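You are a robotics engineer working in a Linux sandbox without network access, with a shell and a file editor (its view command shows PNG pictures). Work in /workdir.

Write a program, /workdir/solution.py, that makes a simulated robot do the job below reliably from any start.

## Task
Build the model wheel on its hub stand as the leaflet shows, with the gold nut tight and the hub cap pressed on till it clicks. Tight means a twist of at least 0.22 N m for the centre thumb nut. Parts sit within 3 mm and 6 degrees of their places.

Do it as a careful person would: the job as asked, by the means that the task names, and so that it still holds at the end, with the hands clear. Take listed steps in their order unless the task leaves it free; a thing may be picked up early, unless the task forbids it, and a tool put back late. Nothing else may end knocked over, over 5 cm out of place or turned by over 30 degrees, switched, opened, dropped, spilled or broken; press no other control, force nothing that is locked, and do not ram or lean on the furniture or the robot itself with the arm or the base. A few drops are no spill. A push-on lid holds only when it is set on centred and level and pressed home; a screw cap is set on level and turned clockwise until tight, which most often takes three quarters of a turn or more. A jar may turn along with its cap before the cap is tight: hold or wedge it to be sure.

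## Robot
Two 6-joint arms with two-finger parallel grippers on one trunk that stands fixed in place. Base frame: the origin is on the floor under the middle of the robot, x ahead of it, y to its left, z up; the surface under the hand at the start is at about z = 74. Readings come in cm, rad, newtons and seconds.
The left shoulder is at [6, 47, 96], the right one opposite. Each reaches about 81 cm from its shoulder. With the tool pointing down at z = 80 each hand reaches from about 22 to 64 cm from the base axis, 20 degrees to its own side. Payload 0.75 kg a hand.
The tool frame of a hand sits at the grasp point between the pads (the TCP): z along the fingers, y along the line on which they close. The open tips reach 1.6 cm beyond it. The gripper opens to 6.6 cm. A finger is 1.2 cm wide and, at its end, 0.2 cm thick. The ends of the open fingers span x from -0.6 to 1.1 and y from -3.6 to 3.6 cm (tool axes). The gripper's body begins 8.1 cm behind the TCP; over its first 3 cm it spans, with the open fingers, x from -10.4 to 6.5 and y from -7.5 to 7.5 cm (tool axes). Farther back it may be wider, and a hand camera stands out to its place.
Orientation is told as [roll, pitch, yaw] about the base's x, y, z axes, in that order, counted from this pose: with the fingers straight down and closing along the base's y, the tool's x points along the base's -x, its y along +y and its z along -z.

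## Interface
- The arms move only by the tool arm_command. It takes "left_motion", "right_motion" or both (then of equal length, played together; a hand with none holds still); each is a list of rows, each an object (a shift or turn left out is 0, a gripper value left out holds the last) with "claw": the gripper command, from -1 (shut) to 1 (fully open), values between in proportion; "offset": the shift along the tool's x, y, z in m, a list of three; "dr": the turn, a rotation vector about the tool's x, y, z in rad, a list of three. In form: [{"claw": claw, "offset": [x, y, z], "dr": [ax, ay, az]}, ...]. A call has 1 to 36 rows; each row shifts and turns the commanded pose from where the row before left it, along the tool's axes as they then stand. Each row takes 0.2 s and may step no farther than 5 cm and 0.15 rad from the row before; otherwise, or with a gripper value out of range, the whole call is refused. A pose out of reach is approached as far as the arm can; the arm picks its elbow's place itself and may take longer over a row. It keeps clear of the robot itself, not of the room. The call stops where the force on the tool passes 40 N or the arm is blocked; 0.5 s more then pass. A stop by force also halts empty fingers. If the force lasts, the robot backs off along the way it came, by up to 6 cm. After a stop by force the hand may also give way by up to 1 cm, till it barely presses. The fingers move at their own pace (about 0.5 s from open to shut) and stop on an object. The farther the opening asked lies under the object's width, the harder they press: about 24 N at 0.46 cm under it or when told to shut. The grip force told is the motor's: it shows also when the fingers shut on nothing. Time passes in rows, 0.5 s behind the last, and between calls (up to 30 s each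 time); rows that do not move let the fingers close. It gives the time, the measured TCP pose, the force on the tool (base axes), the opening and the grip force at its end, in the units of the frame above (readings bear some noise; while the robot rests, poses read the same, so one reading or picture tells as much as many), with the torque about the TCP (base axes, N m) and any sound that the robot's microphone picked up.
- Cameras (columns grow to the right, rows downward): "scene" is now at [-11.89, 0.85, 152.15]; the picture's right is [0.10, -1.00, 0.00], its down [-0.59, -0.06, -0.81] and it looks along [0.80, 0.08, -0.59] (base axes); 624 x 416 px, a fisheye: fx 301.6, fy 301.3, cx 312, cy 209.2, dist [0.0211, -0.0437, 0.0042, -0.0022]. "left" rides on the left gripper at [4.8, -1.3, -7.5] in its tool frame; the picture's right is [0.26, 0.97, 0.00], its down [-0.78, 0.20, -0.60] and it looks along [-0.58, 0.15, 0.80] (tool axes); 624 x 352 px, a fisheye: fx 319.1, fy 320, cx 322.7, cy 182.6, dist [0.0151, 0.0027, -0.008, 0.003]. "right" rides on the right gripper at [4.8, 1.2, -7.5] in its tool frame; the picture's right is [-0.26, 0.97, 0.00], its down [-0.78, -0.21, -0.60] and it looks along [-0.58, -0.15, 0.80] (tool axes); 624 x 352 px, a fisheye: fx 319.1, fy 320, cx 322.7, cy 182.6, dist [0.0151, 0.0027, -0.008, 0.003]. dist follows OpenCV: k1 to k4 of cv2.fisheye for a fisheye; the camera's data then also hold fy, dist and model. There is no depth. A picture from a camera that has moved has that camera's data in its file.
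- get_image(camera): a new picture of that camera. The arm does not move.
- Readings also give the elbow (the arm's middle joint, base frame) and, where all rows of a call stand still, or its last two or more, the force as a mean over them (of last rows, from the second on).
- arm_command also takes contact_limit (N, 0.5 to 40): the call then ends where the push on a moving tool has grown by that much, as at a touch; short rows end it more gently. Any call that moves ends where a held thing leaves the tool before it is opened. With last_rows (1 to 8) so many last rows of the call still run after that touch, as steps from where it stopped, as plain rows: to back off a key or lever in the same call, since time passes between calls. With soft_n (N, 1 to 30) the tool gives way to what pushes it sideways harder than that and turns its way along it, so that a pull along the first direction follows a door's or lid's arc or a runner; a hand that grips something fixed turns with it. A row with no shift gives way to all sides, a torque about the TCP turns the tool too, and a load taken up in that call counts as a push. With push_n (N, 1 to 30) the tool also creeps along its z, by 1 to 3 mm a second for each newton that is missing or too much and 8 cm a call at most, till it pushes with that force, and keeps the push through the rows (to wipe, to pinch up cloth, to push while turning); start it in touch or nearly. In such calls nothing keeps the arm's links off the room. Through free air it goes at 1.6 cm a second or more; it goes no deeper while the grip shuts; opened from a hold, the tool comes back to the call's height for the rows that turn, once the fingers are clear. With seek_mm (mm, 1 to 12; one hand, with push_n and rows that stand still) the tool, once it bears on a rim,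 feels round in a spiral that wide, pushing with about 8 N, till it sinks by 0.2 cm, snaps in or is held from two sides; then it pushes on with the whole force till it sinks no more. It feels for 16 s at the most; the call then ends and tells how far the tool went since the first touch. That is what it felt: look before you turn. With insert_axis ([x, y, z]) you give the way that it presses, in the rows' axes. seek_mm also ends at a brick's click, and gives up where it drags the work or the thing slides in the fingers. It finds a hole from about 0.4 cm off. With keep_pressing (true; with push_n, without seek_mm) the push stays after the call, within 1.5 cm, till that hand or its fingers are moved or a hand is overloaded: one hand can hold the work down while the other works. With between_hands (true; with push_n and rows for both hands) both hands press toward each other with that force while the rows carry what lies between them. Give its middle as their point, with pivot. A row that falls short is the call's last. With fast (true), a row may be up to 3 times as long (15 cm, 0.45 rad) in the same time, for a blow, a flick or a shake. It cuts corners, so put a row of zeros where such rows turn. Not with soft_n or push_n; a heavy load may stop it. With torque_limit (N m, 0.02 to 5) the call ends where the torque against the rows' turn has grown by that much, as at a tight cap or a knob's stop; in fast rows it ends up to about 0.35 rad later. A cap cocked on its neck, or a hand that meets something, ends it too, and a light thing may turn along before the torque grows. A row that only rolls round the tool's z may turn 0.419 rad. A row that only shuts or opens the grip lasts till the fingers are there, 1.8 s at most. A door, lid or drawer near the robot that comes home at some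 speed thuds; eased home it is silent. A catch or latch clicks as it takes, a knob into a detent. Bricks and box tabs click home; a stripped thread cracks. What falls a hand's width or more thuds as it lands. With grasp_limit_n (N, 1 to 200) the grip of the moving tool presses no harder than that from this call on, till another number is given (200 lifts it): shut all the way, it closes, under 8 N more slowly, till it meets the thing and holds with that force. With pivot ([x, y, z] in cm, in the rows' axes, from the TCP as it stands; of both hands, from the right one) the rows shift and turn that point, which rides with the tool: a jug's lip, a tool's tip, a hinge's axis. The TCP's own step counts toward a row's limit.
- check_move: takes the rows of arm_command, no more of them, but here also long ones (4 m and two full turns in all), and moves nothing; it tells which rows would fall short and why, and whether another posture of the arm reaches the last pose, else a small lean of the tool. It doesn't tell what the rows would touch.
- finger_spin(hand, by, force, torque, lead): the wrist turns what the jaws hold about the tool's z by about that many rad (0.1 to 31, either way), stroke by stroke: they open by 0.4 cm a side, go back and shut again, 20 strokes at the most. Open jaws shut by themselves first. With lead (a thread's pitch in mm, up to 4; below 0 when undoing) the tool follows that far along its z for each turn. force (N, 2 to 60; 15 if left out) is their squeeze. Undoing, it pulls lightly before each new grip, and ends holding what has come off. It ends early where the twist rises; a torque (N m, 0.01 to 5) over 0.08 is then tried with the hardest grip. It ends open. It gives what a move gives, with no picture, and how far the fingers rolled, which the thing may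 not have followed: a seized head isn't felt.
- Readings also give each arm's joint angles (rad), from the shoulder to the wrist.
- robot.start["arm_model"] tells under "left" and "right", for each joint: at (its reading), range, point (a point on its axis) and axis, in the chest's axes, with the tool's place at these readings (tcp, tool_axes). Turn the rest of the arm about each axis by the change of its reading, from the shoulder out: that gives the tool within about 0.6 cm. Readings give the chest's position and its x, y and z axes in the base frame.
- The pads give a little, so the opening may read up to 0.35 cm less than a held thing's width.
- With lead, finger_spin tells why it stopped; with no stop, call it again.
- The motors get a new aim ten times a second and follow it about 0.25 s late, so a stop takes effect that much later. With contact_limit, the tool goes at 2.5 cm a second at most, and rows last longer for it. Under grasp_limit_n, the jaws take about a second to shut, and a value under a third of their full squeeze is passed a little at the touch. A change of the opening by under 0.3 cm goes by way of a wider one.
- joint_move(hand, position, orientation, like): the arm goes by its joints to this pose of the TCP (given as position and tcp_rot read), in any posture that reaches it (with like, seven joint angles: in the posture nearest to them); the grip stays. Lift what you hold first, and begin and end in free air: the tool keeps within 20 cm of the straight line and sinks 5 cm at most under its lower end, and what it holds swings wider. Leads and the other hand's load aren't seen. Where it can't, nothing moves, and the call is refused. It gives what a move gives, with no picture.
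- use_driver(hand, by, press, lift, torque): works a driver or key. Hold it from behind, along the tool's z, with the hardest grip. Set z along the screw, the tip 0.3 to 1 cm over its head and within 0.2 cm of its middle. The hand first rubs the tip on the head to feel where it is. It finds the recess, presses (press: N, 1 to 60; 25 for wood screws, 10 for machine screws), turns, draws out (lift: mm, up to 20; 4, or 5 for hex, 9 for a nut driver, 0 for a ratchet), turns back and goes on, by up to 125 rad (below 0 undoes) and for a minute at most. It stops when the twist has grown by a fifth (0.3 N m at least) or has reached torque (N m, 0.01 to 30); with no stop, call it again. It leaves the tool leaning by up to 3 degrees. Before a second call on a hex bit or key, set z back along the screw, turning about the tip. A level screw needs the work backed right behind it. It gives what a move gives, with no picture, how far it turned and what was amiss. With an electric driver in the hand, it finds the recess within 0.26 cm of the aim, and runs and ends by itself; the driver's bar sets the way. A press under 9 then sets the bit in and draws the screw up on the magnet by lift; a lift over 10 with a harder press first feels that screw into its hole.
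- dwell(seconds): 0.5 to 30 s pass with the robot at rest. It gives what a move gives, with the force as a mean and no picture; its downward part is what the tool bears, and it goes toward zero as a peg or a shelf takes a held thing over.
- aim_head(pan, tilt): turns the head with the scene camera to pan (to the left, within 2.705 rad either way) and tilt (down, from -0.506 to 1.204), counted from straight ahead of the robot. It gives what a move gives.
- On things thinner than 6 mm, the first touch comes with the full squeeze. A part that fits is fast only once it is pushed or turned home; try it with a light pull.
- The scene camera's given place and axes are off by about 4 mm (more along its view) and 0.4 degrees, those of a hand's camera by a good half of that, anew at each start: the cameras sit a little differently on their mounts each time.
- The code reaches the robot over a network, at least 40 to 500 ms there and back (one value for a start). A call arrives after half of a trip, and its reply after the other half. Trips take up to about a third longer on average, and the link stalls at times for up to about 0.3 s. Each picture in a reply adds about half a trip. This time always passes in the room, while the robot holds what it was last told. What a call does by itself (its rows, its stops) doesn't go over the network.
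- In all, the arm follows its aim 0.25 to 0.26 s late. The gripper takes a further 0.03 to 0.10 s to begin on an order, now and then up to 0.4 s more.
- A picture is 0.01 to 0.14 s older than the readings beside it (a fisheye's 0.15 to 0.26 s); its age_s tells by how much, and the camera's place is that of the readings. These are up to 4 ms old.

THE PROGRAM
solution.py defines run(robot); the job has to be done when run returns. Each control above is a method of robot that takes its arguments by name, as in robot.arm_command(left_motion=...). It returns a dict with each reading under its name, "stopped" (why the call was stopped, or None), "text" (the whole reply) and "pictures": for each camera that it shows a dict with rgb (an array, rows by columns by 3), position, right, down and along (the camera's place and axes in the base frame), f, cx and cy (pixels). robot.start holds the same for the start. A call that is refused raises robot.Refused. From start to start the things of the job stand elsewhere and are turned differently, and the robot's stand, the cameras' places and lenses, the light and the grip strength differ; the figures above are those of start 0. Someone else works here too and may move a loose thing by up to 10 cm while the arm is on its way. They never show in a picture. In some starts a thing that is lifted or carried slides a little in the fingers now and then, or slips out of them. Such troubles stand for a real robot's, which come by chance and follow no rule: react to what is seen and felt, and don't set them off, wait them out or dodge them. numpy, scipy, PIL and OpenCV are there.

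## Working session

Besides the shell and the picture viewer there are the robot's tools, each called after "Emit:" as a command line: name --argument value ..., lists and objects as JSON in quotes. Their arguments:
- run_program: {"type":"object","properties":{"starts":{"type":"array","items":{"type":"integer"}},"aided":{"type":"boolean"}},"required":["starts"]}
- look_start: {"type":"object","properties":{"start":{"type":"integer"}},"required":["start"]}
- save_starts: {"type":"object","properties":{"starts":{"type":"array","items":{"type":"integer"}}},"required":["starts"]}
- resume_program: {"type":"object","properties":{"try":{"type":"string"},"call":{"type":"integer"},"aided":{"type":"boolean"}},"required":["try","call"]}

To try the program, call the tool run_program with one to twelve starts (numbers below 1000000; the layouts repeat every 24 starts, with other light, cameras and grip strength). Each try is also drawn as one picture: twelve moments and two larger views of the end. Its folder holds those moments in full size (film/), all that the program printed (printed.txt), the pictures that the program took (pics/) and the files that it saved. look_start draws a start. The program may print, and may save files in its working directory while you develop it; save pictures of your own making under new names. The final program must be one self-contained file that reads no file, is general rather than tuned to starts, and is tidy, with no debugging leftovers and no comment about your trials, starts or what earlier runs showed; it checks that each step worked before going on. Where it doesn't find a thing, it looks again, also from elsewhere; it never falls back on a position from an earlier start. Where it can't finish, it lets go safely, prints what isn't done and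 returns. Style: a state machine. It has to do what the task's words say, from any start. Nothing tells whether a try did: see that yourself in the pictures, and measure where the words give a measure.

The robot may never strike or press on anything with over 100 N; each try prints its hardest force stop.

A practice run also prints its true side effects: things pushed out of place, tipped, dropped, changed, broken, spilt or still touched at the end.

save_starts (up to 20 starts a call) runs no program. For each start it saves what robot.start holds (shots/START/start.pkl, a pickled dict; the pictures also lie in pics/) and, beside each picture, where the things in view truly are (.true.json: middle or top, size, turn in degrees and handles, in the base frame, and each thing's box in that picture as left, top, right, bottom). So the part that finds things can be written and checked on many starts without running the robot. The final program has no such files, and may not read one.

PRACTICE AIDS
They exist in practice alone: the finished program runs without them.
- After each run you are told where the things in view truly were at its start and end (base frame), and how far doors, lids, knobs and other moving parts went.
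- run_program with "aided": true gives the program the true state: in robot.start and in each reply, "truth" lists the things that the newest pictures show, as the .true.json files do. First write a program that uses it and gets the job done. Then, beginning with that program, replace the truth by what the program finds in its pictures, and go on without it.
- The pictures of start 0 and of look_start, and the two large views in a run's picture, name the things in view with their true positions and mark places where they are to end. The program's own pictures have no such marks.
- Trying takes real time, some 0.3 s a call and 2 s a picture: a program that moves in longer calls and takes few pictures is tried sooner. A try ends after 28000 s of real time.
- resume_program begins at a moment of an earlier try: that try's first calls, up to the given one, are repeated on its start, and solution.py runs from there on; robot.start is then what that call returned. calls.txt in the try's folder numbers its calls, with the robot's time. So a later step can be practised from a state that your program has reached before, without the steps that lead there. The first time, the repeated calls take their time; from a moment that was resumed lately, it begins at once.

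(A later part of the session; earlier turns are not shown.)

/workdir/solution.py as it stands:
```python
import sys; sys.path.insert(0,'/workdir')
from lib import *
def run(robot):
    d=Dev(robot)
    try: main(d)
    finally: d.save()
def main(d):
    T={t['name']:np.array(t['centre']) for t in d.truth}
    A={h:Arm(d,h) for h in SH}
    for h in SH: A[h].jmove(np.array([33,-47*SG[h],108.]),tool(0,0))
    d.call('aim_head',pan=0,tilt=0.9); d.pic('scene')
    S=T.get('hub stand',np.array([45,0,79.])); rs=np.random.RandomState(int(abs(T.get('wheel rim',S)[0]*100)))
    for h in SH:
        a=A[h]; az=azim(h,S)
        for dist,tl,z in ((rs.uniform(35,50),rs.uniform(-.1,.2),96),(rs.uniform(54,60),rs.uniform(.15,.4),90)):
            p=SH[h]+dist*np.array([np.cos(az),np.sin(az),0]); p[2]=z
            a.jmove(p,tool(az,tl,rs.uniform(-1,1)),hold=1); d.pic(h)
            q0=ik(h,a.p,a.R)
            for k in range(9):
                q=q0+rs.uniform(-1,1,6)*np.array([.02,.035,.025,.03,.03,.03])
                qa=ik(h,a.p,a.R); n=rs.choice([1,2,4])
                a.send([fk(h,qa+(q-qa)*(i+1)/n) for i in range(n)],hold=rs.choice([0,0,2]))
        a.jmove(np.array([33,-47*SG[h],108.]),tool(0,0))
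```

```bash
    keyhole = at_height(polygon(1.22, 5, PI), 3.44)
    rim.add_edges(keyhole, np.roll(keyhole, 1, 0), [UP] * 5, [unit(UP * 0.6 - unit(p - 3.44 * UP)) for p in keyhole])

    tyre = Shape(GREY, 0.3)
    tyre.lathe([(7.15, 0), (8.7, 0), (9.2, 0.55), (9.2, 2.85), (8.7, 3.4), (7.15, 3.4)], 56, closed=True)

    def washer(tone, hole, radius, height):
        return Shape(tone, 0.12).lathe([(hole, 0), (radius, 0), (radius, height), (hole, height)], 24, closed=True)

    insert = Shape(BLUE, 0.15)
    arc = np.linspace(-0.56, 0.56, 9)
    plate = np.r_[np.c_[6.46 * np.cos(arc) - 5.06, 6.46 * np.sin(arc)], [[-1.45, 2.09], [-1.45, -2.09]]]
    insert.block((plate, 0), (plate, 0.82))
    insert.block((rectangle(-1.11, 1.11, -0.3, 0.3), 0.82), (rectangle(-0.56, 0.97, -0.3, 0.3), 2.02))

    cap = Shape(BLUE, 0.12)
    cap.lathe([(0.02, 1.1), (0.6, 1.1), (0.6, 0), (1.25, 0), (1.25, 1.18), (0.75, 1.48), (0.02, 1.57)], 24, closed=True,
              solids=[(0.6, 1.25, 0, 1.3), (-1, 1, 1.1, 1.6)])

    shapes = dict(mat=mat, stand=stand, disc=disc, caliper=caliper, rim=rim, tyre=tyre, insert=insert, cap=cap,
                  spacer=washer(GREY, 0.64, 1.82, 0.86), nut=washer(GOLD, 0.59, 1.74, 1.27))
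    return {kind: shape.done() for kind, shape in shapes.items()}


SHAPES = make_shapes()

# Cuts through the finger on the +y side, from its root to its tip; y counts from the gripping face.
FINGER = np.array([at_height(np.array(outline), z) for outline, z in (
    ([(-3.3, 0.9), (1.8, 0.9), (1.8, 3.1), (-3.3, 3.1)], -8.1),
    ([(-2.7, 0.6), (2.8, 0.6), (2.8, 2.75), (-2.7, 2.75)], -6.1),
    ([(-2.4, 0.55), (3.05, 0.55), (3.05, 2.65), (-2.4, 2.65)], -5.0),
    ([(-2.0, 0.52), (1.95, 0.5), (2.03, 2.53), (-2.0, 2.53)], -4.0),
    ([(-0.07, 0.0), (0.9, 0.0), (0.9, 0.24), (-0.07, 0.24)], 1.5))])
FINGERTIP = np.array([0.42, 0.0, 1.5])
PALM = (((-2.8, 2.8), (-7.5, 7.5), (-11.5, -8.1)), ((-10.4, -5.0), (-2.3, 2.3), (-13.5, -8.1)),
        ((3.5, 6.5), (-2.8, 2.8), (-9.5, -6.8)), ((-3.0, 3.0), (-3.0, 3.0), (-23.0, -11.5)))


def finger_cuts(opening, cuts=FINGER):
    """Both fingers' cuts at this opening, each running anticlockwise."""
    near = cuts + [0, opening / 2, 0]
    return near, (near * [1, -1, 1])[:, ::-1]


def finger_ends(opening):
    """The fingers' free ends, whose outlines tell how the camera sits on the hand."""
    shape = Shape(ANY, 0.15)
    for cuts in finger_cuts(opening, np.array([0.72 * FINGER[3] + 0.28 * FINGER[4], FINGER[4]])):
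        shape.loft(cuts, skip=[0])
    shape.done().crease[:] = False
    return shape


def hand_points(opening):
    """Points on the skin of the hand, closest together at the fingertips."""
    shares = np.array([0, 0.06, 0.13, 0.22, 0.32, 0.43, 0.55, 0.7, 0.85])[:, None, None]
    cuts = np.concatenate([FINGER[:4], FINGER[4] + shares * (FINGER[3] - FINGER[4])])
    cuts = np.concatenate([cuts, (cuts + np.roll(cuts, 1, 1))[:, 1::2] / 2], 1)
    boxes = [np.stack(np.meshgrid(*[np.linspace(a, b, int((b - a) / 3) + 2) for a, b in box]), -1) for box in PALM]
    return np.concatenate([p.reshape(-1, 3) for p in (*finger_cuts(opening, cuts), *boxes)])
E
cat > b_vision.py <<'E'
# --------------------------------------------------------------------------------------------- vision

def soft(x):
    return np.clip(0.5 + x, 0, 1)


class View:
    """One fisheye picture and the pose that its camera is believed to have had."""

    def __init__(self, camera, picture, white):
        self.camera, self.white = camera, white
        self.image = cv2.GaussianBlur(np.asarray(picture["rgb"], np.float32), (0, 0), 0.7)
        self.size = np.array(self.image.shape[1::-1])
        left, _, right = np.linalg.svd(np.array([picture["right"], picture["down"], picture["along"]]).T)
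        self.told = self.pose = pose(left @ right, picture["position"])
        self.focal = np.array([picture["f"], picture["fy"]])
        self.centre = np.array([picture["cx"], picture["cy"]])
        self.lens = np.r_[np.array(picture["dist"])[::-1], 1.0]
        self.covered = np.zeros(self.image.shape[:2], np.uint8)

    @property
    def eye(self):
        return self.pose[:3, 3]

    def pixels(self, points):
        local = (np.asarray(points) - self.eye) @ self.pose[:3, :3]
        off_axis = np.maximum(norm(local[..., :2]), 1e-9)
        angle = np.arctan2(off_axis, local[..., 2])
        bent = angle * np.polyval(self.lens, np.minimum(angle, 1.35) ** 2)
        return local[..., :2] * (bent / off_axis)[..., None] * self.focal + self.centre

    def rays(self, pixels):
        flat = (np.asarray(pixels, float) - self.centre) / self.focal
        angle = bent = np.maximum(norm(flat), 1e-9)
        for _ in range(6):
            angle = bent / np.polyval(self.lens, np.minimum(angle, 1.35) ** 2)
        local = np.concatenate([flat * (np.sin(angle) / bent)[..., None], np.cos(angle)[..., None]], -1)
        return local @ self.pose[:3, :3].T

    def cover_fingers(self, tool, opening):
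        shares = np.linspace(0, 1, 5)[:, None, None]
        for cuts in finger_cuts(opening):
            slices = np.concatenate([a + shares * (b - a) for a, b in zip(cuts, cuts[1:])])
            for pair in zip(slices, slices[1:]):
                corners = self.pixels(apply(tool, np.concatenate(pair))).round().astype(np.int32)
                cv2.fillConvexPoly(self.covered, cv2.convexHull(corners), 1)
        self.covered = cv2.dilate(self.covered, np.ones((7, 7), np.uint8))

    def shows(self, pixels):
        inside = np.all((pixels > 3) & (pixels < self.size - 4), -1)
        column, row = np.moveaxis(np.clip(pixels, 0, self.size - 1).round().astype(int), -1, 0)
        return inside & (self.covered[row, column] == 0)

    def colours(self, pixels):
        column, row = np.moveaxis(np.atleast_2d(pixels).astype(np.float32), -1, 0)
        return cv2.remap(self.image, column, row, cv2.INTER_LINEAR, borderMode=cv2.BORDER_REPLICATE)

    def likeness(self, colours, tone):
        """From 0 to 1, how well colours fit a tone; hues count from that of the mat."""
        logs = np.log((colours + 6) / (self.white + 6))
        red, blue = logs[..., 0] - logs[..., 1], logs[..., 2] - logs[..., 1]
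        if tone == RED:
            return soft((red + 0.8 * blue - 0.5) / 0.3)
        if tone == BLUE:
            return soft((blue - red - 0.35) / 0.3)
        if tone == GOLD:
            return soft((-blue - 0.55) / 0.2) * soft((0.3 - red - 0.8 * blue) / 0.2)
        if tone == GREEN:
            return soft((0.075 - np.hypot(red, 0.6 * blue)) / 0.05)
        if tone == GREY:
            return soft((red - 0.05) / 0.05) * soft((0.26 - red + blue) / 0.14) * soft((0.12 + red - blue) / 0.1)
        return np.ones(red.shape)


class Marks:
    """The points at which a posed shape should show edges in a view, and the edges found near them."""

    def __init__(self, view, shape, T, occluders=(), spacing=3, masked=True):
        self.view, self.shape = view, shape
        eye = apply(inverse(T), view.eye)
        front_a, front_b = [np.sum((eye - shape.points) * side, 1) > 0 for side in (shape.side_a, shape.side_b)]
        outline = front_a != front_b
        i = np.nonzero(outline | (shape.crease & front_a))[0]
        pixels = view.pixels(apply(T, shape.points[i]))
        keep = np.unique((pixels // spacing) @ [1, 4096], return_index=True)[1]
        i, pixels = i[keep], pixels[keep]
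        self.total = max(len(i), 1)
        keep = view.shows(pixels) if masked else np.all((pixels > 3) & (pixels < view.size - 4), -1)
        for other, where in ((shape, T), *occluders):
            back = inverse(where)
            keep[keep] = ~other.hides(apply(back, view.eye), apply(back @ T, shape.points[i[keep]]))
        self.index, self.outline = i[keep], outline[i[keep]]
        self.place(T)

    def __len__(self):
        return len(self.index)

    def place(self, T):
        points = self.shape.points[self.index]
        self.pixels = self.view.pixels(apply(T, points))
        slopes = np.stack([self.view.pixels(apply(T, points + step)) - self.pixels for step in 1e-3 * np.eye(3)], 2) / 1e-3
        along = unit(np.einsum("nij,nj->ni", slopes, self.shape.along[self.index]))
        normal = np.c_[-along[:, 1], along[:, 0]]
        gain = np.einsum("ni,nij->nj", normal, slopes)
        sign = np.where(np.sum(gain * (self.shape.side_a + self.shape.side_b)[self.index], 1) < 0, -1, 1)[:, None]
        self.normal, gain = normal * sign, gain * sign
        self.gain = np.c_[np.cross(points, gain), gain]
        return self

    def scan(self, reach):
        """Measures the edge strength across each mark, favouring outlines that have the thing's tone inside."""
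        steps = np.arange(-reach - 3, reach + 3.01, 0.5)
        across = self.pixels[:, None] + self.normal[:, None] * steps[:, None]
        along = (self.normal[:, ::-1] * [1.5, -1.5])[:, None]
        colours = sum(self.view.colours(across + k * along) for k in (-1, 0, 1)) / 3
        change = (colours[:, 2:] - colours[:, :-2])[:, 3:-3]
        level = gaussian_filter1d(colours, 5, axis=1, mode="nearest")[:, 4:-4] + 6
        brightness = np.sum(change * unit(level), 2) ** 2
        strength = np.sqrt(brightness + 25 * np.maximum(np.sum(change ** 2, 2) - brightness, 0)) / (norm(level) + 60)
        likeness = self.view.likeness(colours, self.shape.tone)
        self.steps, self.strength = steps[4:-4], strength
        self.inside, self.outside = likeness[:, :-8], likeness[:, 8:]
        peaks = (strength >= maximum_filter1d(strength, 3, axis=1)) & (strength > 0.022)
        peaks[:, [0, -1]] = False
        self.peaks = peaks * np.minimum(strength / 0.09, 1) * (0.25 + 0.75 * self.inside)
        return self

    def match(self, expected, width):
        """Offsets of the likeliest edges near the expected offsets, and how much to trust each."""
        scores = self.peaks * np.exp(-0.5 * ((self.steps - expected[:, None]) / width) ** 2)
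        rows, best = np.arange(len(self)), np.clip(scores.argmax(1), 1, len(self.steps) - 2)
        a, b, c = [self.strength[rows, best + k] for k in (-1, 0, 1)]
        offsets = self.steps[best] + 0.5 * np.clip(0.5 * (a - c) / np.minimum(a - 2 * b + c, -1e-9), -1, 1)
        return offsets, self.peaks[rows, best] / (1 + ((offsets - expected) / (0.6 * width)) ** 4)

    def evidence(self, twist, width):
        """Normal equations for a twist from the marks' pose; outlines may all be a little wide or narrow."""
        offsets, weights = self.match(self.gain @ twist, width)
        rows = np.c_[self.gain, self.outline]
        H, b = rows.T @ (rows * weights[:, None]) / 0.6, rows.T @ (weights * offsets) / 0.6
        share = H[:6, 6] / (H[6, 6] + 0.4 ** -2)
        return H[:6, :6] - np.outer(share, H[6, :6]), b[:6] - share * b[6]

    def support(self, twist=np.zeros(6)):
        """For each mark, from 0 to 1, how well the picture bears it out."""
        return self.match(self.gain @ twist, 1.6)[1]

    def agreement(self, twist=np.zeros(6)):
        weights = np.where(self.outline, 1.0, 0.4)
        return weights @ self.support(twist) / max(weights.sum(), 1e-9)


def hunt(marks, gains, rounds=(3.0, 2.2, 1.6, 1.2)):
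    """Searches widely for the unit-variance unknowns that put most marks on edges; gains are in pixels."""
    random = np.random.RandomState(0)
    pick = np.linspace(0, len(gains) - 1, min(len(gains), 260)).astype(int)
    peaks, gains, steps = np.concatenate([m.peaks for m in marks])[pick], gains[pick].astype(np.float32), marks[0].steps
    count = gains.shape[1]
    trials = np.r_[np.zeros((1, count)), 1.1 * random.randn(1500, count)]
    for blur in rounds:
        field = np.minimum(gaussian_filter1d(peaks, 2 * blur, axis=1) * 5 * blur, 1)
        field = np.pad(field - 0.7 * field.mean(1, keepdims=True), ((0, 0), (1, 1))).astype(np.float32)
        columns = np.clip(((gains @ trials.T.astype(np.float32) - steps[0]) * 2 + 1.5).astype(np.int32), 0, len(steps) + 1)
        scores = np.take_along_axis(field, columns, 1).sum(0) - 0.7 * np.sum(trials ** 2, 1)
        best = trials[np.argsort(-scores)[:30]]
        spread = np.linalg.cholesky(np.linalg.inv(gains.T @ gains / len(gains) * count / blur ** 2 + 2 * np.eye(count)))
        trials = np.r_[best, best[random.randint(30, size=700)] + random.randn(700, count) @ spread.T]
    return best[0]


def rough_fit(marks, covariance):
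    """Twists (six numbers for each of the marks' shapes) that bring the marks near their edges."""
    values, vectors = np.linalg.eigh(covariance)
    root = vectors * np.sqrt(np.maximum(values, 0))
    gains = np.concatenate([m.gain @ root[6 * k:6 * k + 6] for k, m in enumerate(marks)])
    blur = np.percentile(norm(gains), 80)
    if blur < 1.0:
        return np.zeros(len(root))
    modes = np.linalg.svd(gains, full_matrices=False)[2][:6].T
    reach = int(min(3 * blur + 3, 45))
    return root @ modes @ hunt([m.scan(reach) for m in marks], gains @ modes)
E
cat > c_world.py <<'E'
# ---------------------------------------------------------------------------------------- world model

ARM_ERRORS = dict(joints=[0.008, 0.012, 0.015, 0.025, 0.025, 0.025], sag=[1e-4, 0.006, 0.012, 0.02, 0.03, 1e-4],
                  base=sigmas(0.004, 0.2), play=sigmas(0.003, 0.05), mount=sigmas(0.003, [0.22, 0.2, 0.25]))


class Body:
    """A thing whose pose is kept relative to its parent: the room (None), a hand or the stand."""

    def __init__(self, kind, local, block):
        self.kind, self.shape, self.local, self.block = kind, SHAPES[kind], local, block
        self.parent = None
        self.sure = False
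        self.seen = 0.0
        self.shown = 0.0


class World:
    """A Kalman filter over the things' poses and the errors of the arms and cameras."""

    def __init__(self, start):
        self.blocks, self.errors, self.covariance = {}, np.zeros(0), np.zeros((0, 0))
        self.bodies, self.joints, self.openings, self.mounts, self.pictured = {}, {}, {}, {}, {}
        self.whites = dict.fromkeys(HANDS + ("scene",))
        self.leaflet = None
        self.new_block("scene", sigmas(0.008, [0.35, 0.35, 0.5]))
        self.read(start)
        for hand in HANDS:
            for name, sigma in ARM_ERRORS.items():
                self.new_block((hand, name), sigma)
            camera = View(hand, start["pictures"][hand], None).told
            self.mounts[hand] = inverse(forward(hand, self.joints[hand])) @ camera

    def new_block(self, key, sigma):
        if key not in self.blocks:
            self.blocks[key] = slice(len(self.errors), len(self.errors) + 6)
            self.errors, self.covariance = np.pad(self.errors, (0, 6)), np.pad(self.covariance, (0, 6))
        block = self.blocks[key]
        self.covariance[block] = self.covariance[:, block] = self.errors[block] = 0
        self.covariance[block, block] = np.diag(np.square(sigma))
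        return block

    def read(self, reply):
        for hand in HANDS:
            turn = Rotation.from_euler("xyz", reply[hand + "_tcp_rot"]).as_matrix()
            self.joints[hand] = joints_for(hand, pose(turn, reply[hand + "_position"]) @ FINGERS_DOWN)
            self.openings[hand] = reply[hand + "_width"]

    def put(self, name, kind, T, sigma, parent=None):
        """Starts afresh on a thing at the pose T, given relative to its parent."""
        body = self.bodies[name] = Body(kind, T, self.new_block(name, sigma))
        body.parent = parent
        return body

    def loosen(self, name, sigma):
        block = self.blocks[name]
        self.covariance[block, block] += np.diag(np.square(sigma))

    def tool_frame(self, hand, q=None):
        """The tool's true pose at these readings, and its twist for each error of the filter."""
        q = self.joints[hand] if q is None else q
        error = {name: self.errors[self.blocks[hand, name]] for name in ARM_ERRORS}
        frames = chain(hand, q)
        axes = np.array([T[:3, k] for T, k in zip(frames, (2, 1, 1, 2, 1, 2))])
        origins = np.array([T[:3, 3] for T in frames])
        weights = ((2, 0.9, origins[2]), (4, 0.5, origins[4]), (6, 0.8, (origins[4] + origins[6]) / 2))
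        load = sum(mass * np.cross(at - origins[:6], axes)[:, 2] * (np.arange(6) < carried) for carried, mass, at in weights) / 50
        shoulder = shift(*SHOULDER[hand])
        T = (shoulder @ twisted(error["base"]) @ inverse(shoulder)
             @ forward(hand, q + error["joints"] + error["sag"] * load) @ twisted(error["play"]))
        screws = np.c_[axes, np.cross(origins[:6], axes)].T
        J = np.zeros((6, len(self.errors)))
        for name, columns in dict(joints=screws, sag=screws * load, base=adjoint(shoulder), play=adjoint(T)).items():
            J[:, self.blocks[hand, name]] = columns
        return T, J

    def tool(self, hand, q=None):
        return self.tool_frame(hand, q)[0]

    def readings_for(self, hand, T):
        """The joint readings at which the tool truly has the pose T."""
        aim = q = joints_for(hand, T)
        for _ in range(3):
            q = q + wrap(aim - joints_for(hand, self.tool(hand, q)))
        return q

    def frame(self, name):
        if name is None:
            return np.eye(4), np.zeros((6, len(self.errors)))
        if name in HANDS:
            return self.tool_frame(name)
        body = self.bodies[name]
        T, J = self.frame(body.parent)
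        T = T @ body.local
        J[:, body.block] += adjoint(T)
        return T, J

    def pose(self, name):
        return self.frame(name)[0]

    def middle(self, name):
        return apply(self.pose(name), self.bodies[name].shape.middle)

    def mount(self, hand):
        return self.mounts[hand] @ twisted(self.errors[self.blocks[hand, "mount"]])

    def camera_frame(self, view):
        if view.camera in HANDS:
            T, J = self.tool_frame(view.camera)
            T, block = T @ self.mount(view.camera), self.blocks[view.camera, "mount"]
        else:
            block = self.blocks["scene"]
            T, J = view.told @ twisted(self.errors[block]), self.frame(None)[1]
        J[:, block] += adjoint(T)
        return T, J

    def attach(self, name, parent):
        """Lets a thing ride with another parent from now on."""
        body = self.bodies[name]
        (T, J), (parent_T, parent_J) = self.frame(name), self.frame(parent)
        change = np.eye(len(self.errors))
        change[body.block] = adjoint(inverse(T)) @ (J - parent_J)
        self.covariance = change @ self.covariance @ change.T
        body.local, body.parent = inverse(parent_T) @ T, parent

    def correct(self, A, H, b, noise):
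        """Takes in normal equations H, b on the quantities A x, which bear noise of their own."""
        spread = self.covariance @ A.T
        gain = spread @ np.linalg.inv(np.eye(len(A)) + H @ (A @ spread + np.diag(noise)))
        self.errors = self.errors + gain @ b
        self.covariance = self.covariance - gain @ H @ spread.T
        self.covariance = (self.covariance + self.covariance.T) / 2
        for body in self.bodies.values():
            body.local = body.local @ twisted(self.errors[body.block])
            self.errors[body.block] = 0

    def pin(self, name, target, sigma, parent=None):
        """Tells the filter that a thing has the pose target relative to parent, to within sigma."""
        (T, J), (parent_T, parent_J) = self.frame(name), self.frame(parent)
        H = np.diag(np.asarray(sigma, float) ** -2)
        self.correct(adjoint(inverse(T)) @ (J - parent_J), H, H @ twist_of(inverse(T) @ parent_T @ target), np.zeros(6))

    def view(self, camera, picture):
        """Wraps a new picture. A hand's play is drawn anew as far as the hand has moved since its last one."""
        view = View(camera, picture, self.whites[camera])
        if camera in HANDS:
            told = view.told @ inverse(self.mounts[camera])
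            self.joints[camera] = joints_for(camera, told)
            moved = twist_of(inverse(self.pictured.get(camera, told)) @ told)
            kept, block = 0.85 * np.exp(-norm(moved[:3]) / 0.5 - norm(moved[3:]) / 10), self.blocks[camera, "play"]
            self.errors[block] *= kept
            self.covariance[block] *= kept
            self.covariance[:, block] *= kept
            self.loosen((camera, "play"), np.sqrt(1 - kept ** 2) * ARM_ERRORS["play"])
            self.pictured[camera] = told
        view.pose = self.camera_frame(view)[0]
        if camera in HANDS:
            view.cover_fingers(self.tool(camera), self.openings[camera])
        if "mat" in self.bodies:
            self.balance(view)
        return view

    def balance(self, view):
        """Takes the mat's colour in this view as the standard for hues."""
        grid = np.stack(np.meshgrid(*[np.arange(2 - half, half - 1, 1.0) for half in MAT_HALF], [1.2]), -1).reshape(-1, 3)
        points = apply(self.pose("mat"), grid)
        points = points[view.shows(view.pixels(points))]
        for shape, T in self.solids(without=["mat"]):
            points = points[~shape.hides(apply(inverse(T), view.eye), apply(inverse(T), points))]
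        if len(points) > 60:
            colours = view.colours(view.pixels(points))[0]
            greenness = colours[:, 1] / (colours[:, 0] + colours[:, 2] + 1)
            self.whites[view.camera] = np.median(colours[greenness >= np.percentile(greenness, 20)], 0)
        view.white = self.whites["scene"] if self.whites[view.camera] is None else self.whites[view.camera]

    def solids(self, without=()):
        return [(body.shape, self.pose(name)) for name, body in self.bodies.items() if name not in without]

    def track(self, view, without=()):
        """Corrects the model by a view, and notes for each thing how much of it is shown and how well it is seen."""
        camera_J = self.camera_frame(view)[1]
        things = {}
        for name, body in self.bodies.items():
            body.seen = body.shown = 0.0
            if name not in without:
                things[name] = (body.shape, *self.frame(name))
        hand = view.camera
        if hand in HANDS and self.openings[hand] > 4 and all(b.parent != hand for b in self.bodies.values()):
            things["fingers"] = (finger_ends(self.openings[hand]), *self.tool_frame(hand))
        names = list(things)
        span = {name: slice(6 * k, 6 * k + 6) for k, name in enumerate(names)}
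        A = np.concatenate([adjoint(inverse(T)) @ (J - camera_J) for _, T, J in things.values()])
        noise = np.concatenate([sigmas(0.02 / shape.radius, 0.012) ** 2 for shape, _, _ in things.values()])
        prior = A @ self.covariance @ A.T + np.diag(noise)
        H, b, twists, posterior = np.zeros_like(prior), np.zeros(len(A)), np.zeros(len(A)), prior

        def posed(name):
            return things[name][1] @ twisted(twists[span[name]])

        def marks_of(name):
            others = [(things[n][0], posed(n)) for n in names if n not in (name, "fingers", "mat") and name != "fingers"]
            return Marks(view, things[name][0], posed(name), others, 5 if name == "mat" else 3, name != "fingers")

        def settle(marks, widths):
            nonlocal twists, posterior
            origin = twists.copy()
            for width in widths:
                for name, m in marks.items():
                    s = span[name]
                    H[s, s], b[s] = m.evidence(twists[s] - origin[s], width)
                    b[s] += H[s, s] @ origin[s]
                    if width == widths[-1] and m.agreement(twists[s] - origin[s]) < 0.4:
                        H[s, s], b[s] = 0, 0
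                posterior = prior @ np.linalg.inv(np.eye(len(A)) + H @ prior)
                twists = posterior @ b
            return {name: m.agreement((twists - origin)[span[name]]) for name, m in marks.items()}

        anchors = [n for n in names if n != "fingers" and self.bodies[n].sure and self.bodies[n].parent not in HANDS]
        others = sorted(set(names) - set(anchors), key=lambda n: (n != "fingers", -things[n][0].radius, n))
        found = []
        for group in [[n for n in others if n == "fingers"], anchors] + [[n] for n in others if n != "fingers"]:
            marks = {name: m for name in group for m in [marks_of(name)] if len(m) >= 10}
            if marks:
                rows = np.concatenate([np.arange(len(A))[span[name]] for name in marks])
                twists[rows] += rough_fit(list(marks.values()), posterior[np.ix_(rows, rows)])
                settle({name: m.place(posed(name)).scan(5) for name, m in marks.items()}, (2.5, 2.0, 1.5, 1.4))
                found += marks
        marks = {name: marks_of(name) for name in found}
        for name in found:
            if len(marks[name]) < 10:
                del marks[name]
                H[span[name], span[name]], b[span[name]] = 0, 0
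        agreements = settle({name: m.scan(3) for name, m in marks.items()}, (1.5, 1.2, 1.1))
        self.correct(A, H, b, noise)
        view.pose = self.camera_frame(view)[0]
        for name in set(marks) - {"fingers"}:
            body = self.bodies[name]
            body.seen, body.shown = agreements[name], len(marks[name]) / marks[name].total
            body.sure = body.sure or (hand in HANDS and body.seen > 0.6 and len(marks[name]) > 25)

    def over_mat(self, points):
        """How far points lie inside the mat's outline."""
        return np.min(MAT_HALF - abs(apply(inverse(self.pose("mat")), points)[..., :2]), -1)

    def ground(self, points):
        return np.where(self.over_mat(points) > 0, MAT_Z, TABLE_Z)
E
cd /workdir && cat > build.sh <<'E'
#!/bin/bash
# joins src/*.py into wheel.py (dev) ; "build.sh final" also makes it solution.py
cd /workdir; first=1; for f in src/[a-z]_*.py; do [ $first = 1 ] || printf '\n\n'; first=0; cat $f; done > wheel.py
if [ "$1" = final ]; then cp wheel.py solution.py; fi
E
chmod +x build.sh && ./build.sh && cat > dv.py <<'E'
import os
os.environ.setdefault('OPENBLAS_NUM_THREADS','1')
import pickle, time, sys
from wheel import *
np.set_printoptions(precision=2,suppress=True,linewidth=200)
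KIND={'brake disc':'disc','brake caliper':'caliper','wheel rim':'rim','model tyre':'tyre','spacer collar':'spacer','spoke insert':'insert','centre thumb nut':'nut','hub cap':'cap','hub stand':'stand','wheel board':'mat'}
def load(run): return pickle.load(open(f'/workdir/runs/{run}/log.pkl','rb'))
def truth_poses(truth):
    out={};k=0
    for t in truth:
        if t['name'] not in KIND: continue
        kind=name=KIND[t['name']]
        if kind=='insert': name=f'insert{k}'; k+=1
        out[name]=(kind,shift(*t['centre'])@rz(np.radians(t['yaw']+(90 if kind=='mat' else 0)))@shift(z=-t['size'][2]/2),t['tilt'])
    return out
def overlay(view,solids,sc=2,flip=True,text=None):
    im=cv2.resize(view.image[:,:,::-1].astype(np.uint8),None,fx=sc,fy=sc,interpolation=cv2.INTER_CUBIC)
    c,_=cv2.findContours(cv2.resize(view.covered,None,fx=sc,fy=sc),cv2.RETR_LIST,cv2.CHAIN_APPROX_NONE); cv2.drawContours(im,c,-1,(255,0,255),1)
    for k,(sh,T) in enumerate(solids):
        m=Marks(view,sh,T,[s for j,s in enumerate(solids) if j!=k])
        if not len(m): continue
        for p,s in zip((m.pixels+.5)*sc-.5,m.scan(3).support()): cv2.circle(im,(int(p[0]*16),int(p[1]*16)),12,(0,255,255) if s>0.4 else (0,0,255),-1,shift=4)
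    if flip and view.camera!='scene': im=im[::-1,::-1].copy()
    if text: cv2.putText(im,text,(5,18),0,0.6,(0,255,255),2)
    return im
def sheet(ims,cols,name='a'):
    ims=list(ims); H=max(i.shape[0] for i in ims); W=max(i.shape[1] for i in ims); ims=[cv2.copyMakeBorder(i,0,H-i.shape[0],0,W-i.shape[1],0) for i in ims]
    while len(ims)%cols: ims.append(ims[0]*0)
    cv2.imwrite(f'/workdir/v/{name}.png',np.vstack([np.hstack(ims[k:k+cols]) for k in range(0,len(ims),cols)]))
E
cat > u1.py <<'E'
from dv import *
ims=[];X=[]
for run in sys.argv[1:]:
    L=load(run); w=World(L[0][2]); truth=[r for n,k,r in L if n=='get_image' and k['camera']=='scene'][0]['truth']; TP=truth_poses(truth)
    for name,(kind,T,tilt) in TP.items():
        if not tilt: w.put(name,kind,T,sigmas([.003,.003,.03],[.3,.3,.02])).sure=kind in('mat','stand')
    for i,(n,k,r) in enumerate(L):
        if 'left_position' in r: w.read(r)
        if n=='get_image':
            t=time.time(); v=w.view(k['camera'],r['pictures'][k['camera']]); p0=v.pose; w.track(v); d=twist_of(inverse(p0)@v.pose)
            if len(sys.argv)<4: print(i,k['camera'],'%.2fs'%(time.time()-t),np.degrees(d[:3]),d[3:],' '.join(f'{n[:3]}{b.seen:.2f}' for n,b in w.bodies.items() if b.shown))
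            ims.append(overlay(v,w.solids(),1.5,text=str(i)))
    print(run,'err',np.abs([(w.pose(n)-TP[n][1])[:2,3] for n in w.bodies]).max(0),np.array([(w.pose(n)-TP[n][1])[:2,3] for n in w.bodies]).mean(0))
    X+=[np.concatenate([w.errors[w.blocks[h,k]] for k in ARM_ERRORS]) for h in HANDS]
np.set_printoptions(precision=4); print(np.mean(X,0).reshape(-1,6)); print(np.std(X,0).reshape(-1,6))
sheet(ims[:6],2)
E
python u1.py 008_start24 007_start10
```

```text
Traceback (most recent call last):
  File "/workdir/u1.py", line 10, in <module>
    t=time.time(); v=w.view(k['camera'],r['pictures'][k['camera']]); p0=v.pose; w.track(v); d=twist_of(inverse(p0)@v.pose)
                                                                                ~~~~~~~^^^
  File "/workdir/wheel.py", line 758, in track
    twists[rows] += rough_fit(list(marks.values()), posterior[np.ix_(rows, rows)])
                    ~~~~~~~~~^^^^^^^^^^^^^^^^^^^^^^^^^^^^^^^^^^^^^^^^^^^^^^^^^^^^^
  File "/workdir/wheel.py", line 531, in rough_fit
    return root @ modes @ hunt([m.scan(reach) for m in marks], gains @ modes)
                                ~~~~~~^^^^^^^
  File "/workdir/wheel.py", line 470, in scan
    likeness = self.view.likeness(colours, self.shape.tone)
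  File "/workdir/wheel.py", line 410, in likeness
    logs = np.log((colours + 6) / (self.white + 6))
                                   ~~~~~~~~~~~^~~
TypeError: unsupported operand type(s) for +: 'NoneType' and 'int'
```

View /workdir/v/a.png

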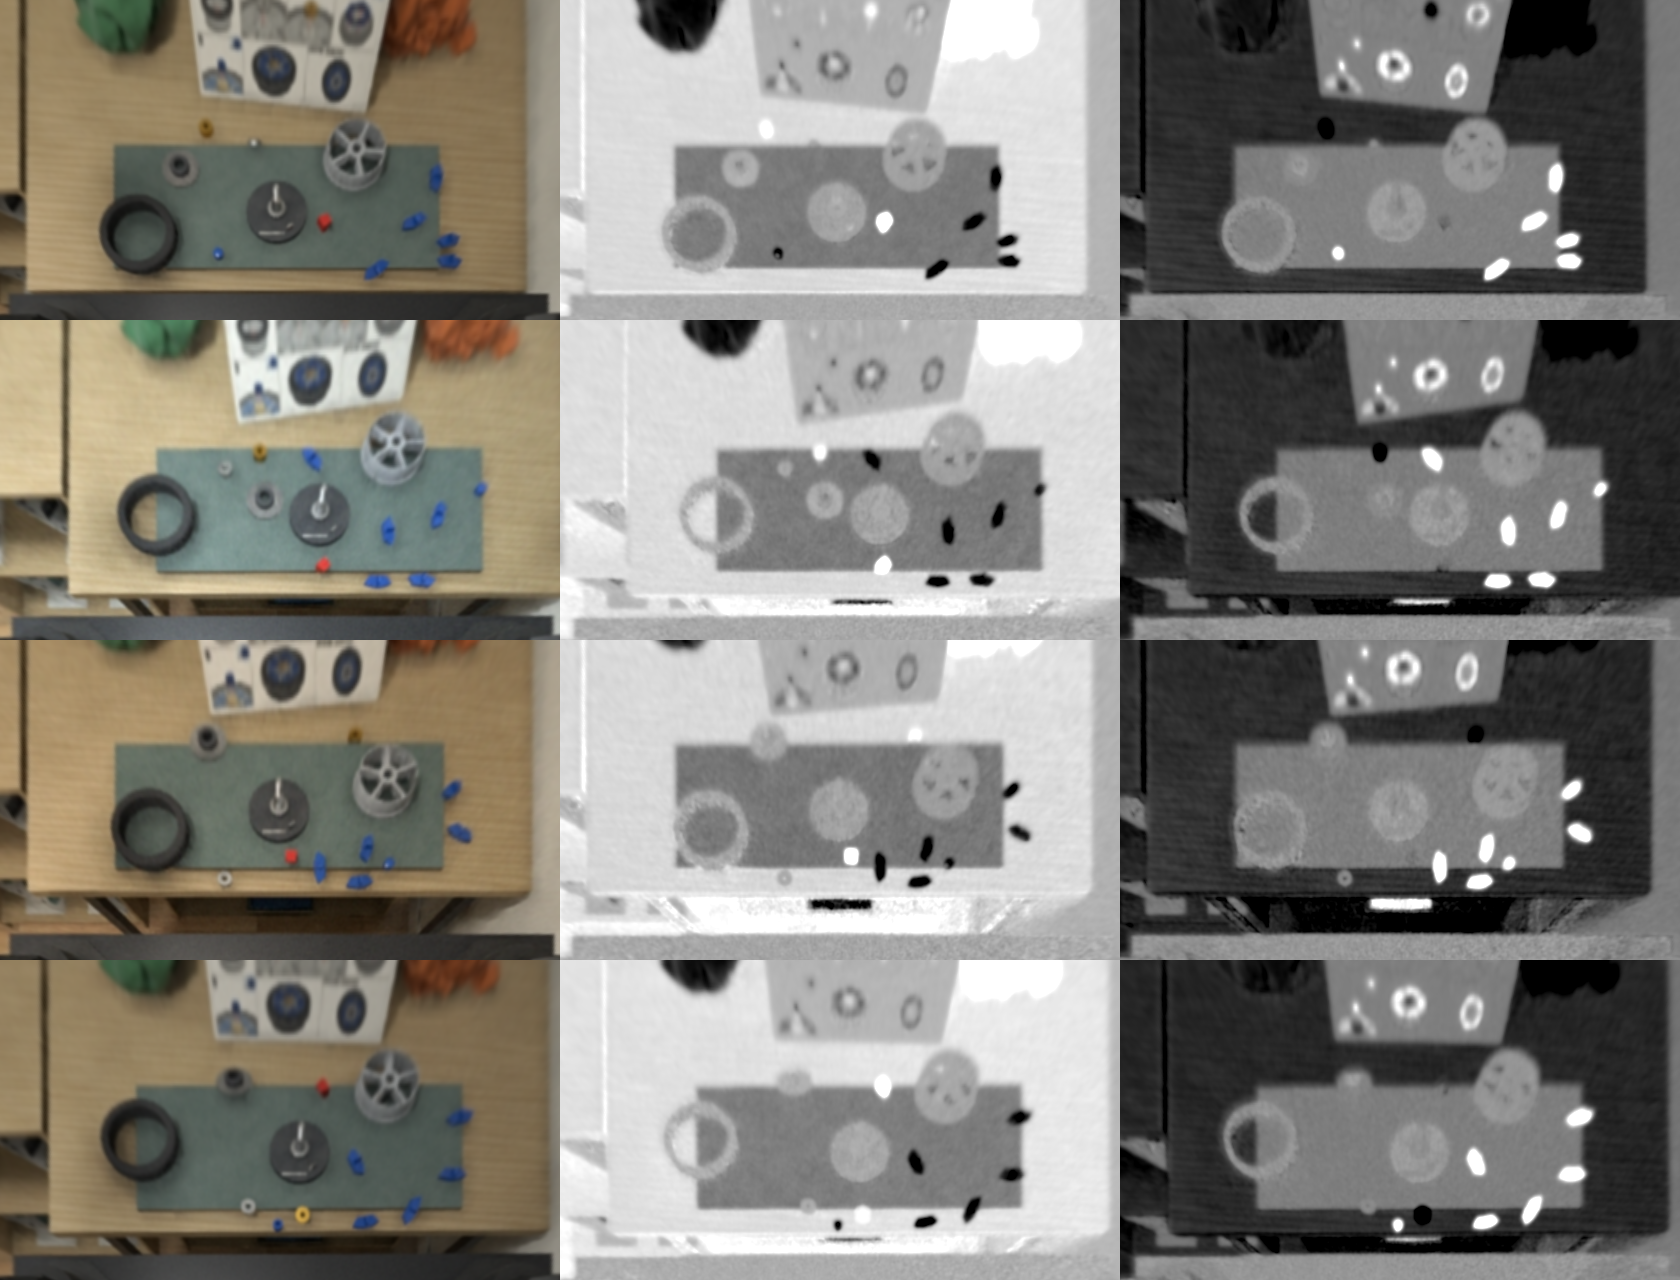

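```bash
cd /workdir; ls; cat build.sh; wc -l src/*.py wheel.py
```

```text
__pycache__
build.sh
dv.py
fingercam.pkl
fit1.pkl
fit2.pkl
fr.pkl
geo.py
lib.py
mask.pkl
mont.py
pics
runs
shots
solution.py
src
start0
t1.py
t10.py
t11.py
t12.py
t13.py
t2.py
t3.py
t4.py
t5.py
t6.py
t7.py
t8.py
t9.py
u1.py
v
vis.py
wheel.py
#!/bin/bash
# joins src/*.py into wheel.py (dev) ; "build.sh final" also makes it solution.py
cd /workdir; first=1; for f in src/[a-z]_*.py; do [ $first = 1 ] || printf '\n\n'; first=0; cat $f; done > wheel.py
if [ "$1" = final ]; then cp wheel.py solution.py; fi
  348 src/a_base.py
  181 src/b_vision.py
  246 src/c_world.py
  779 wheel.py
 1554 total
```

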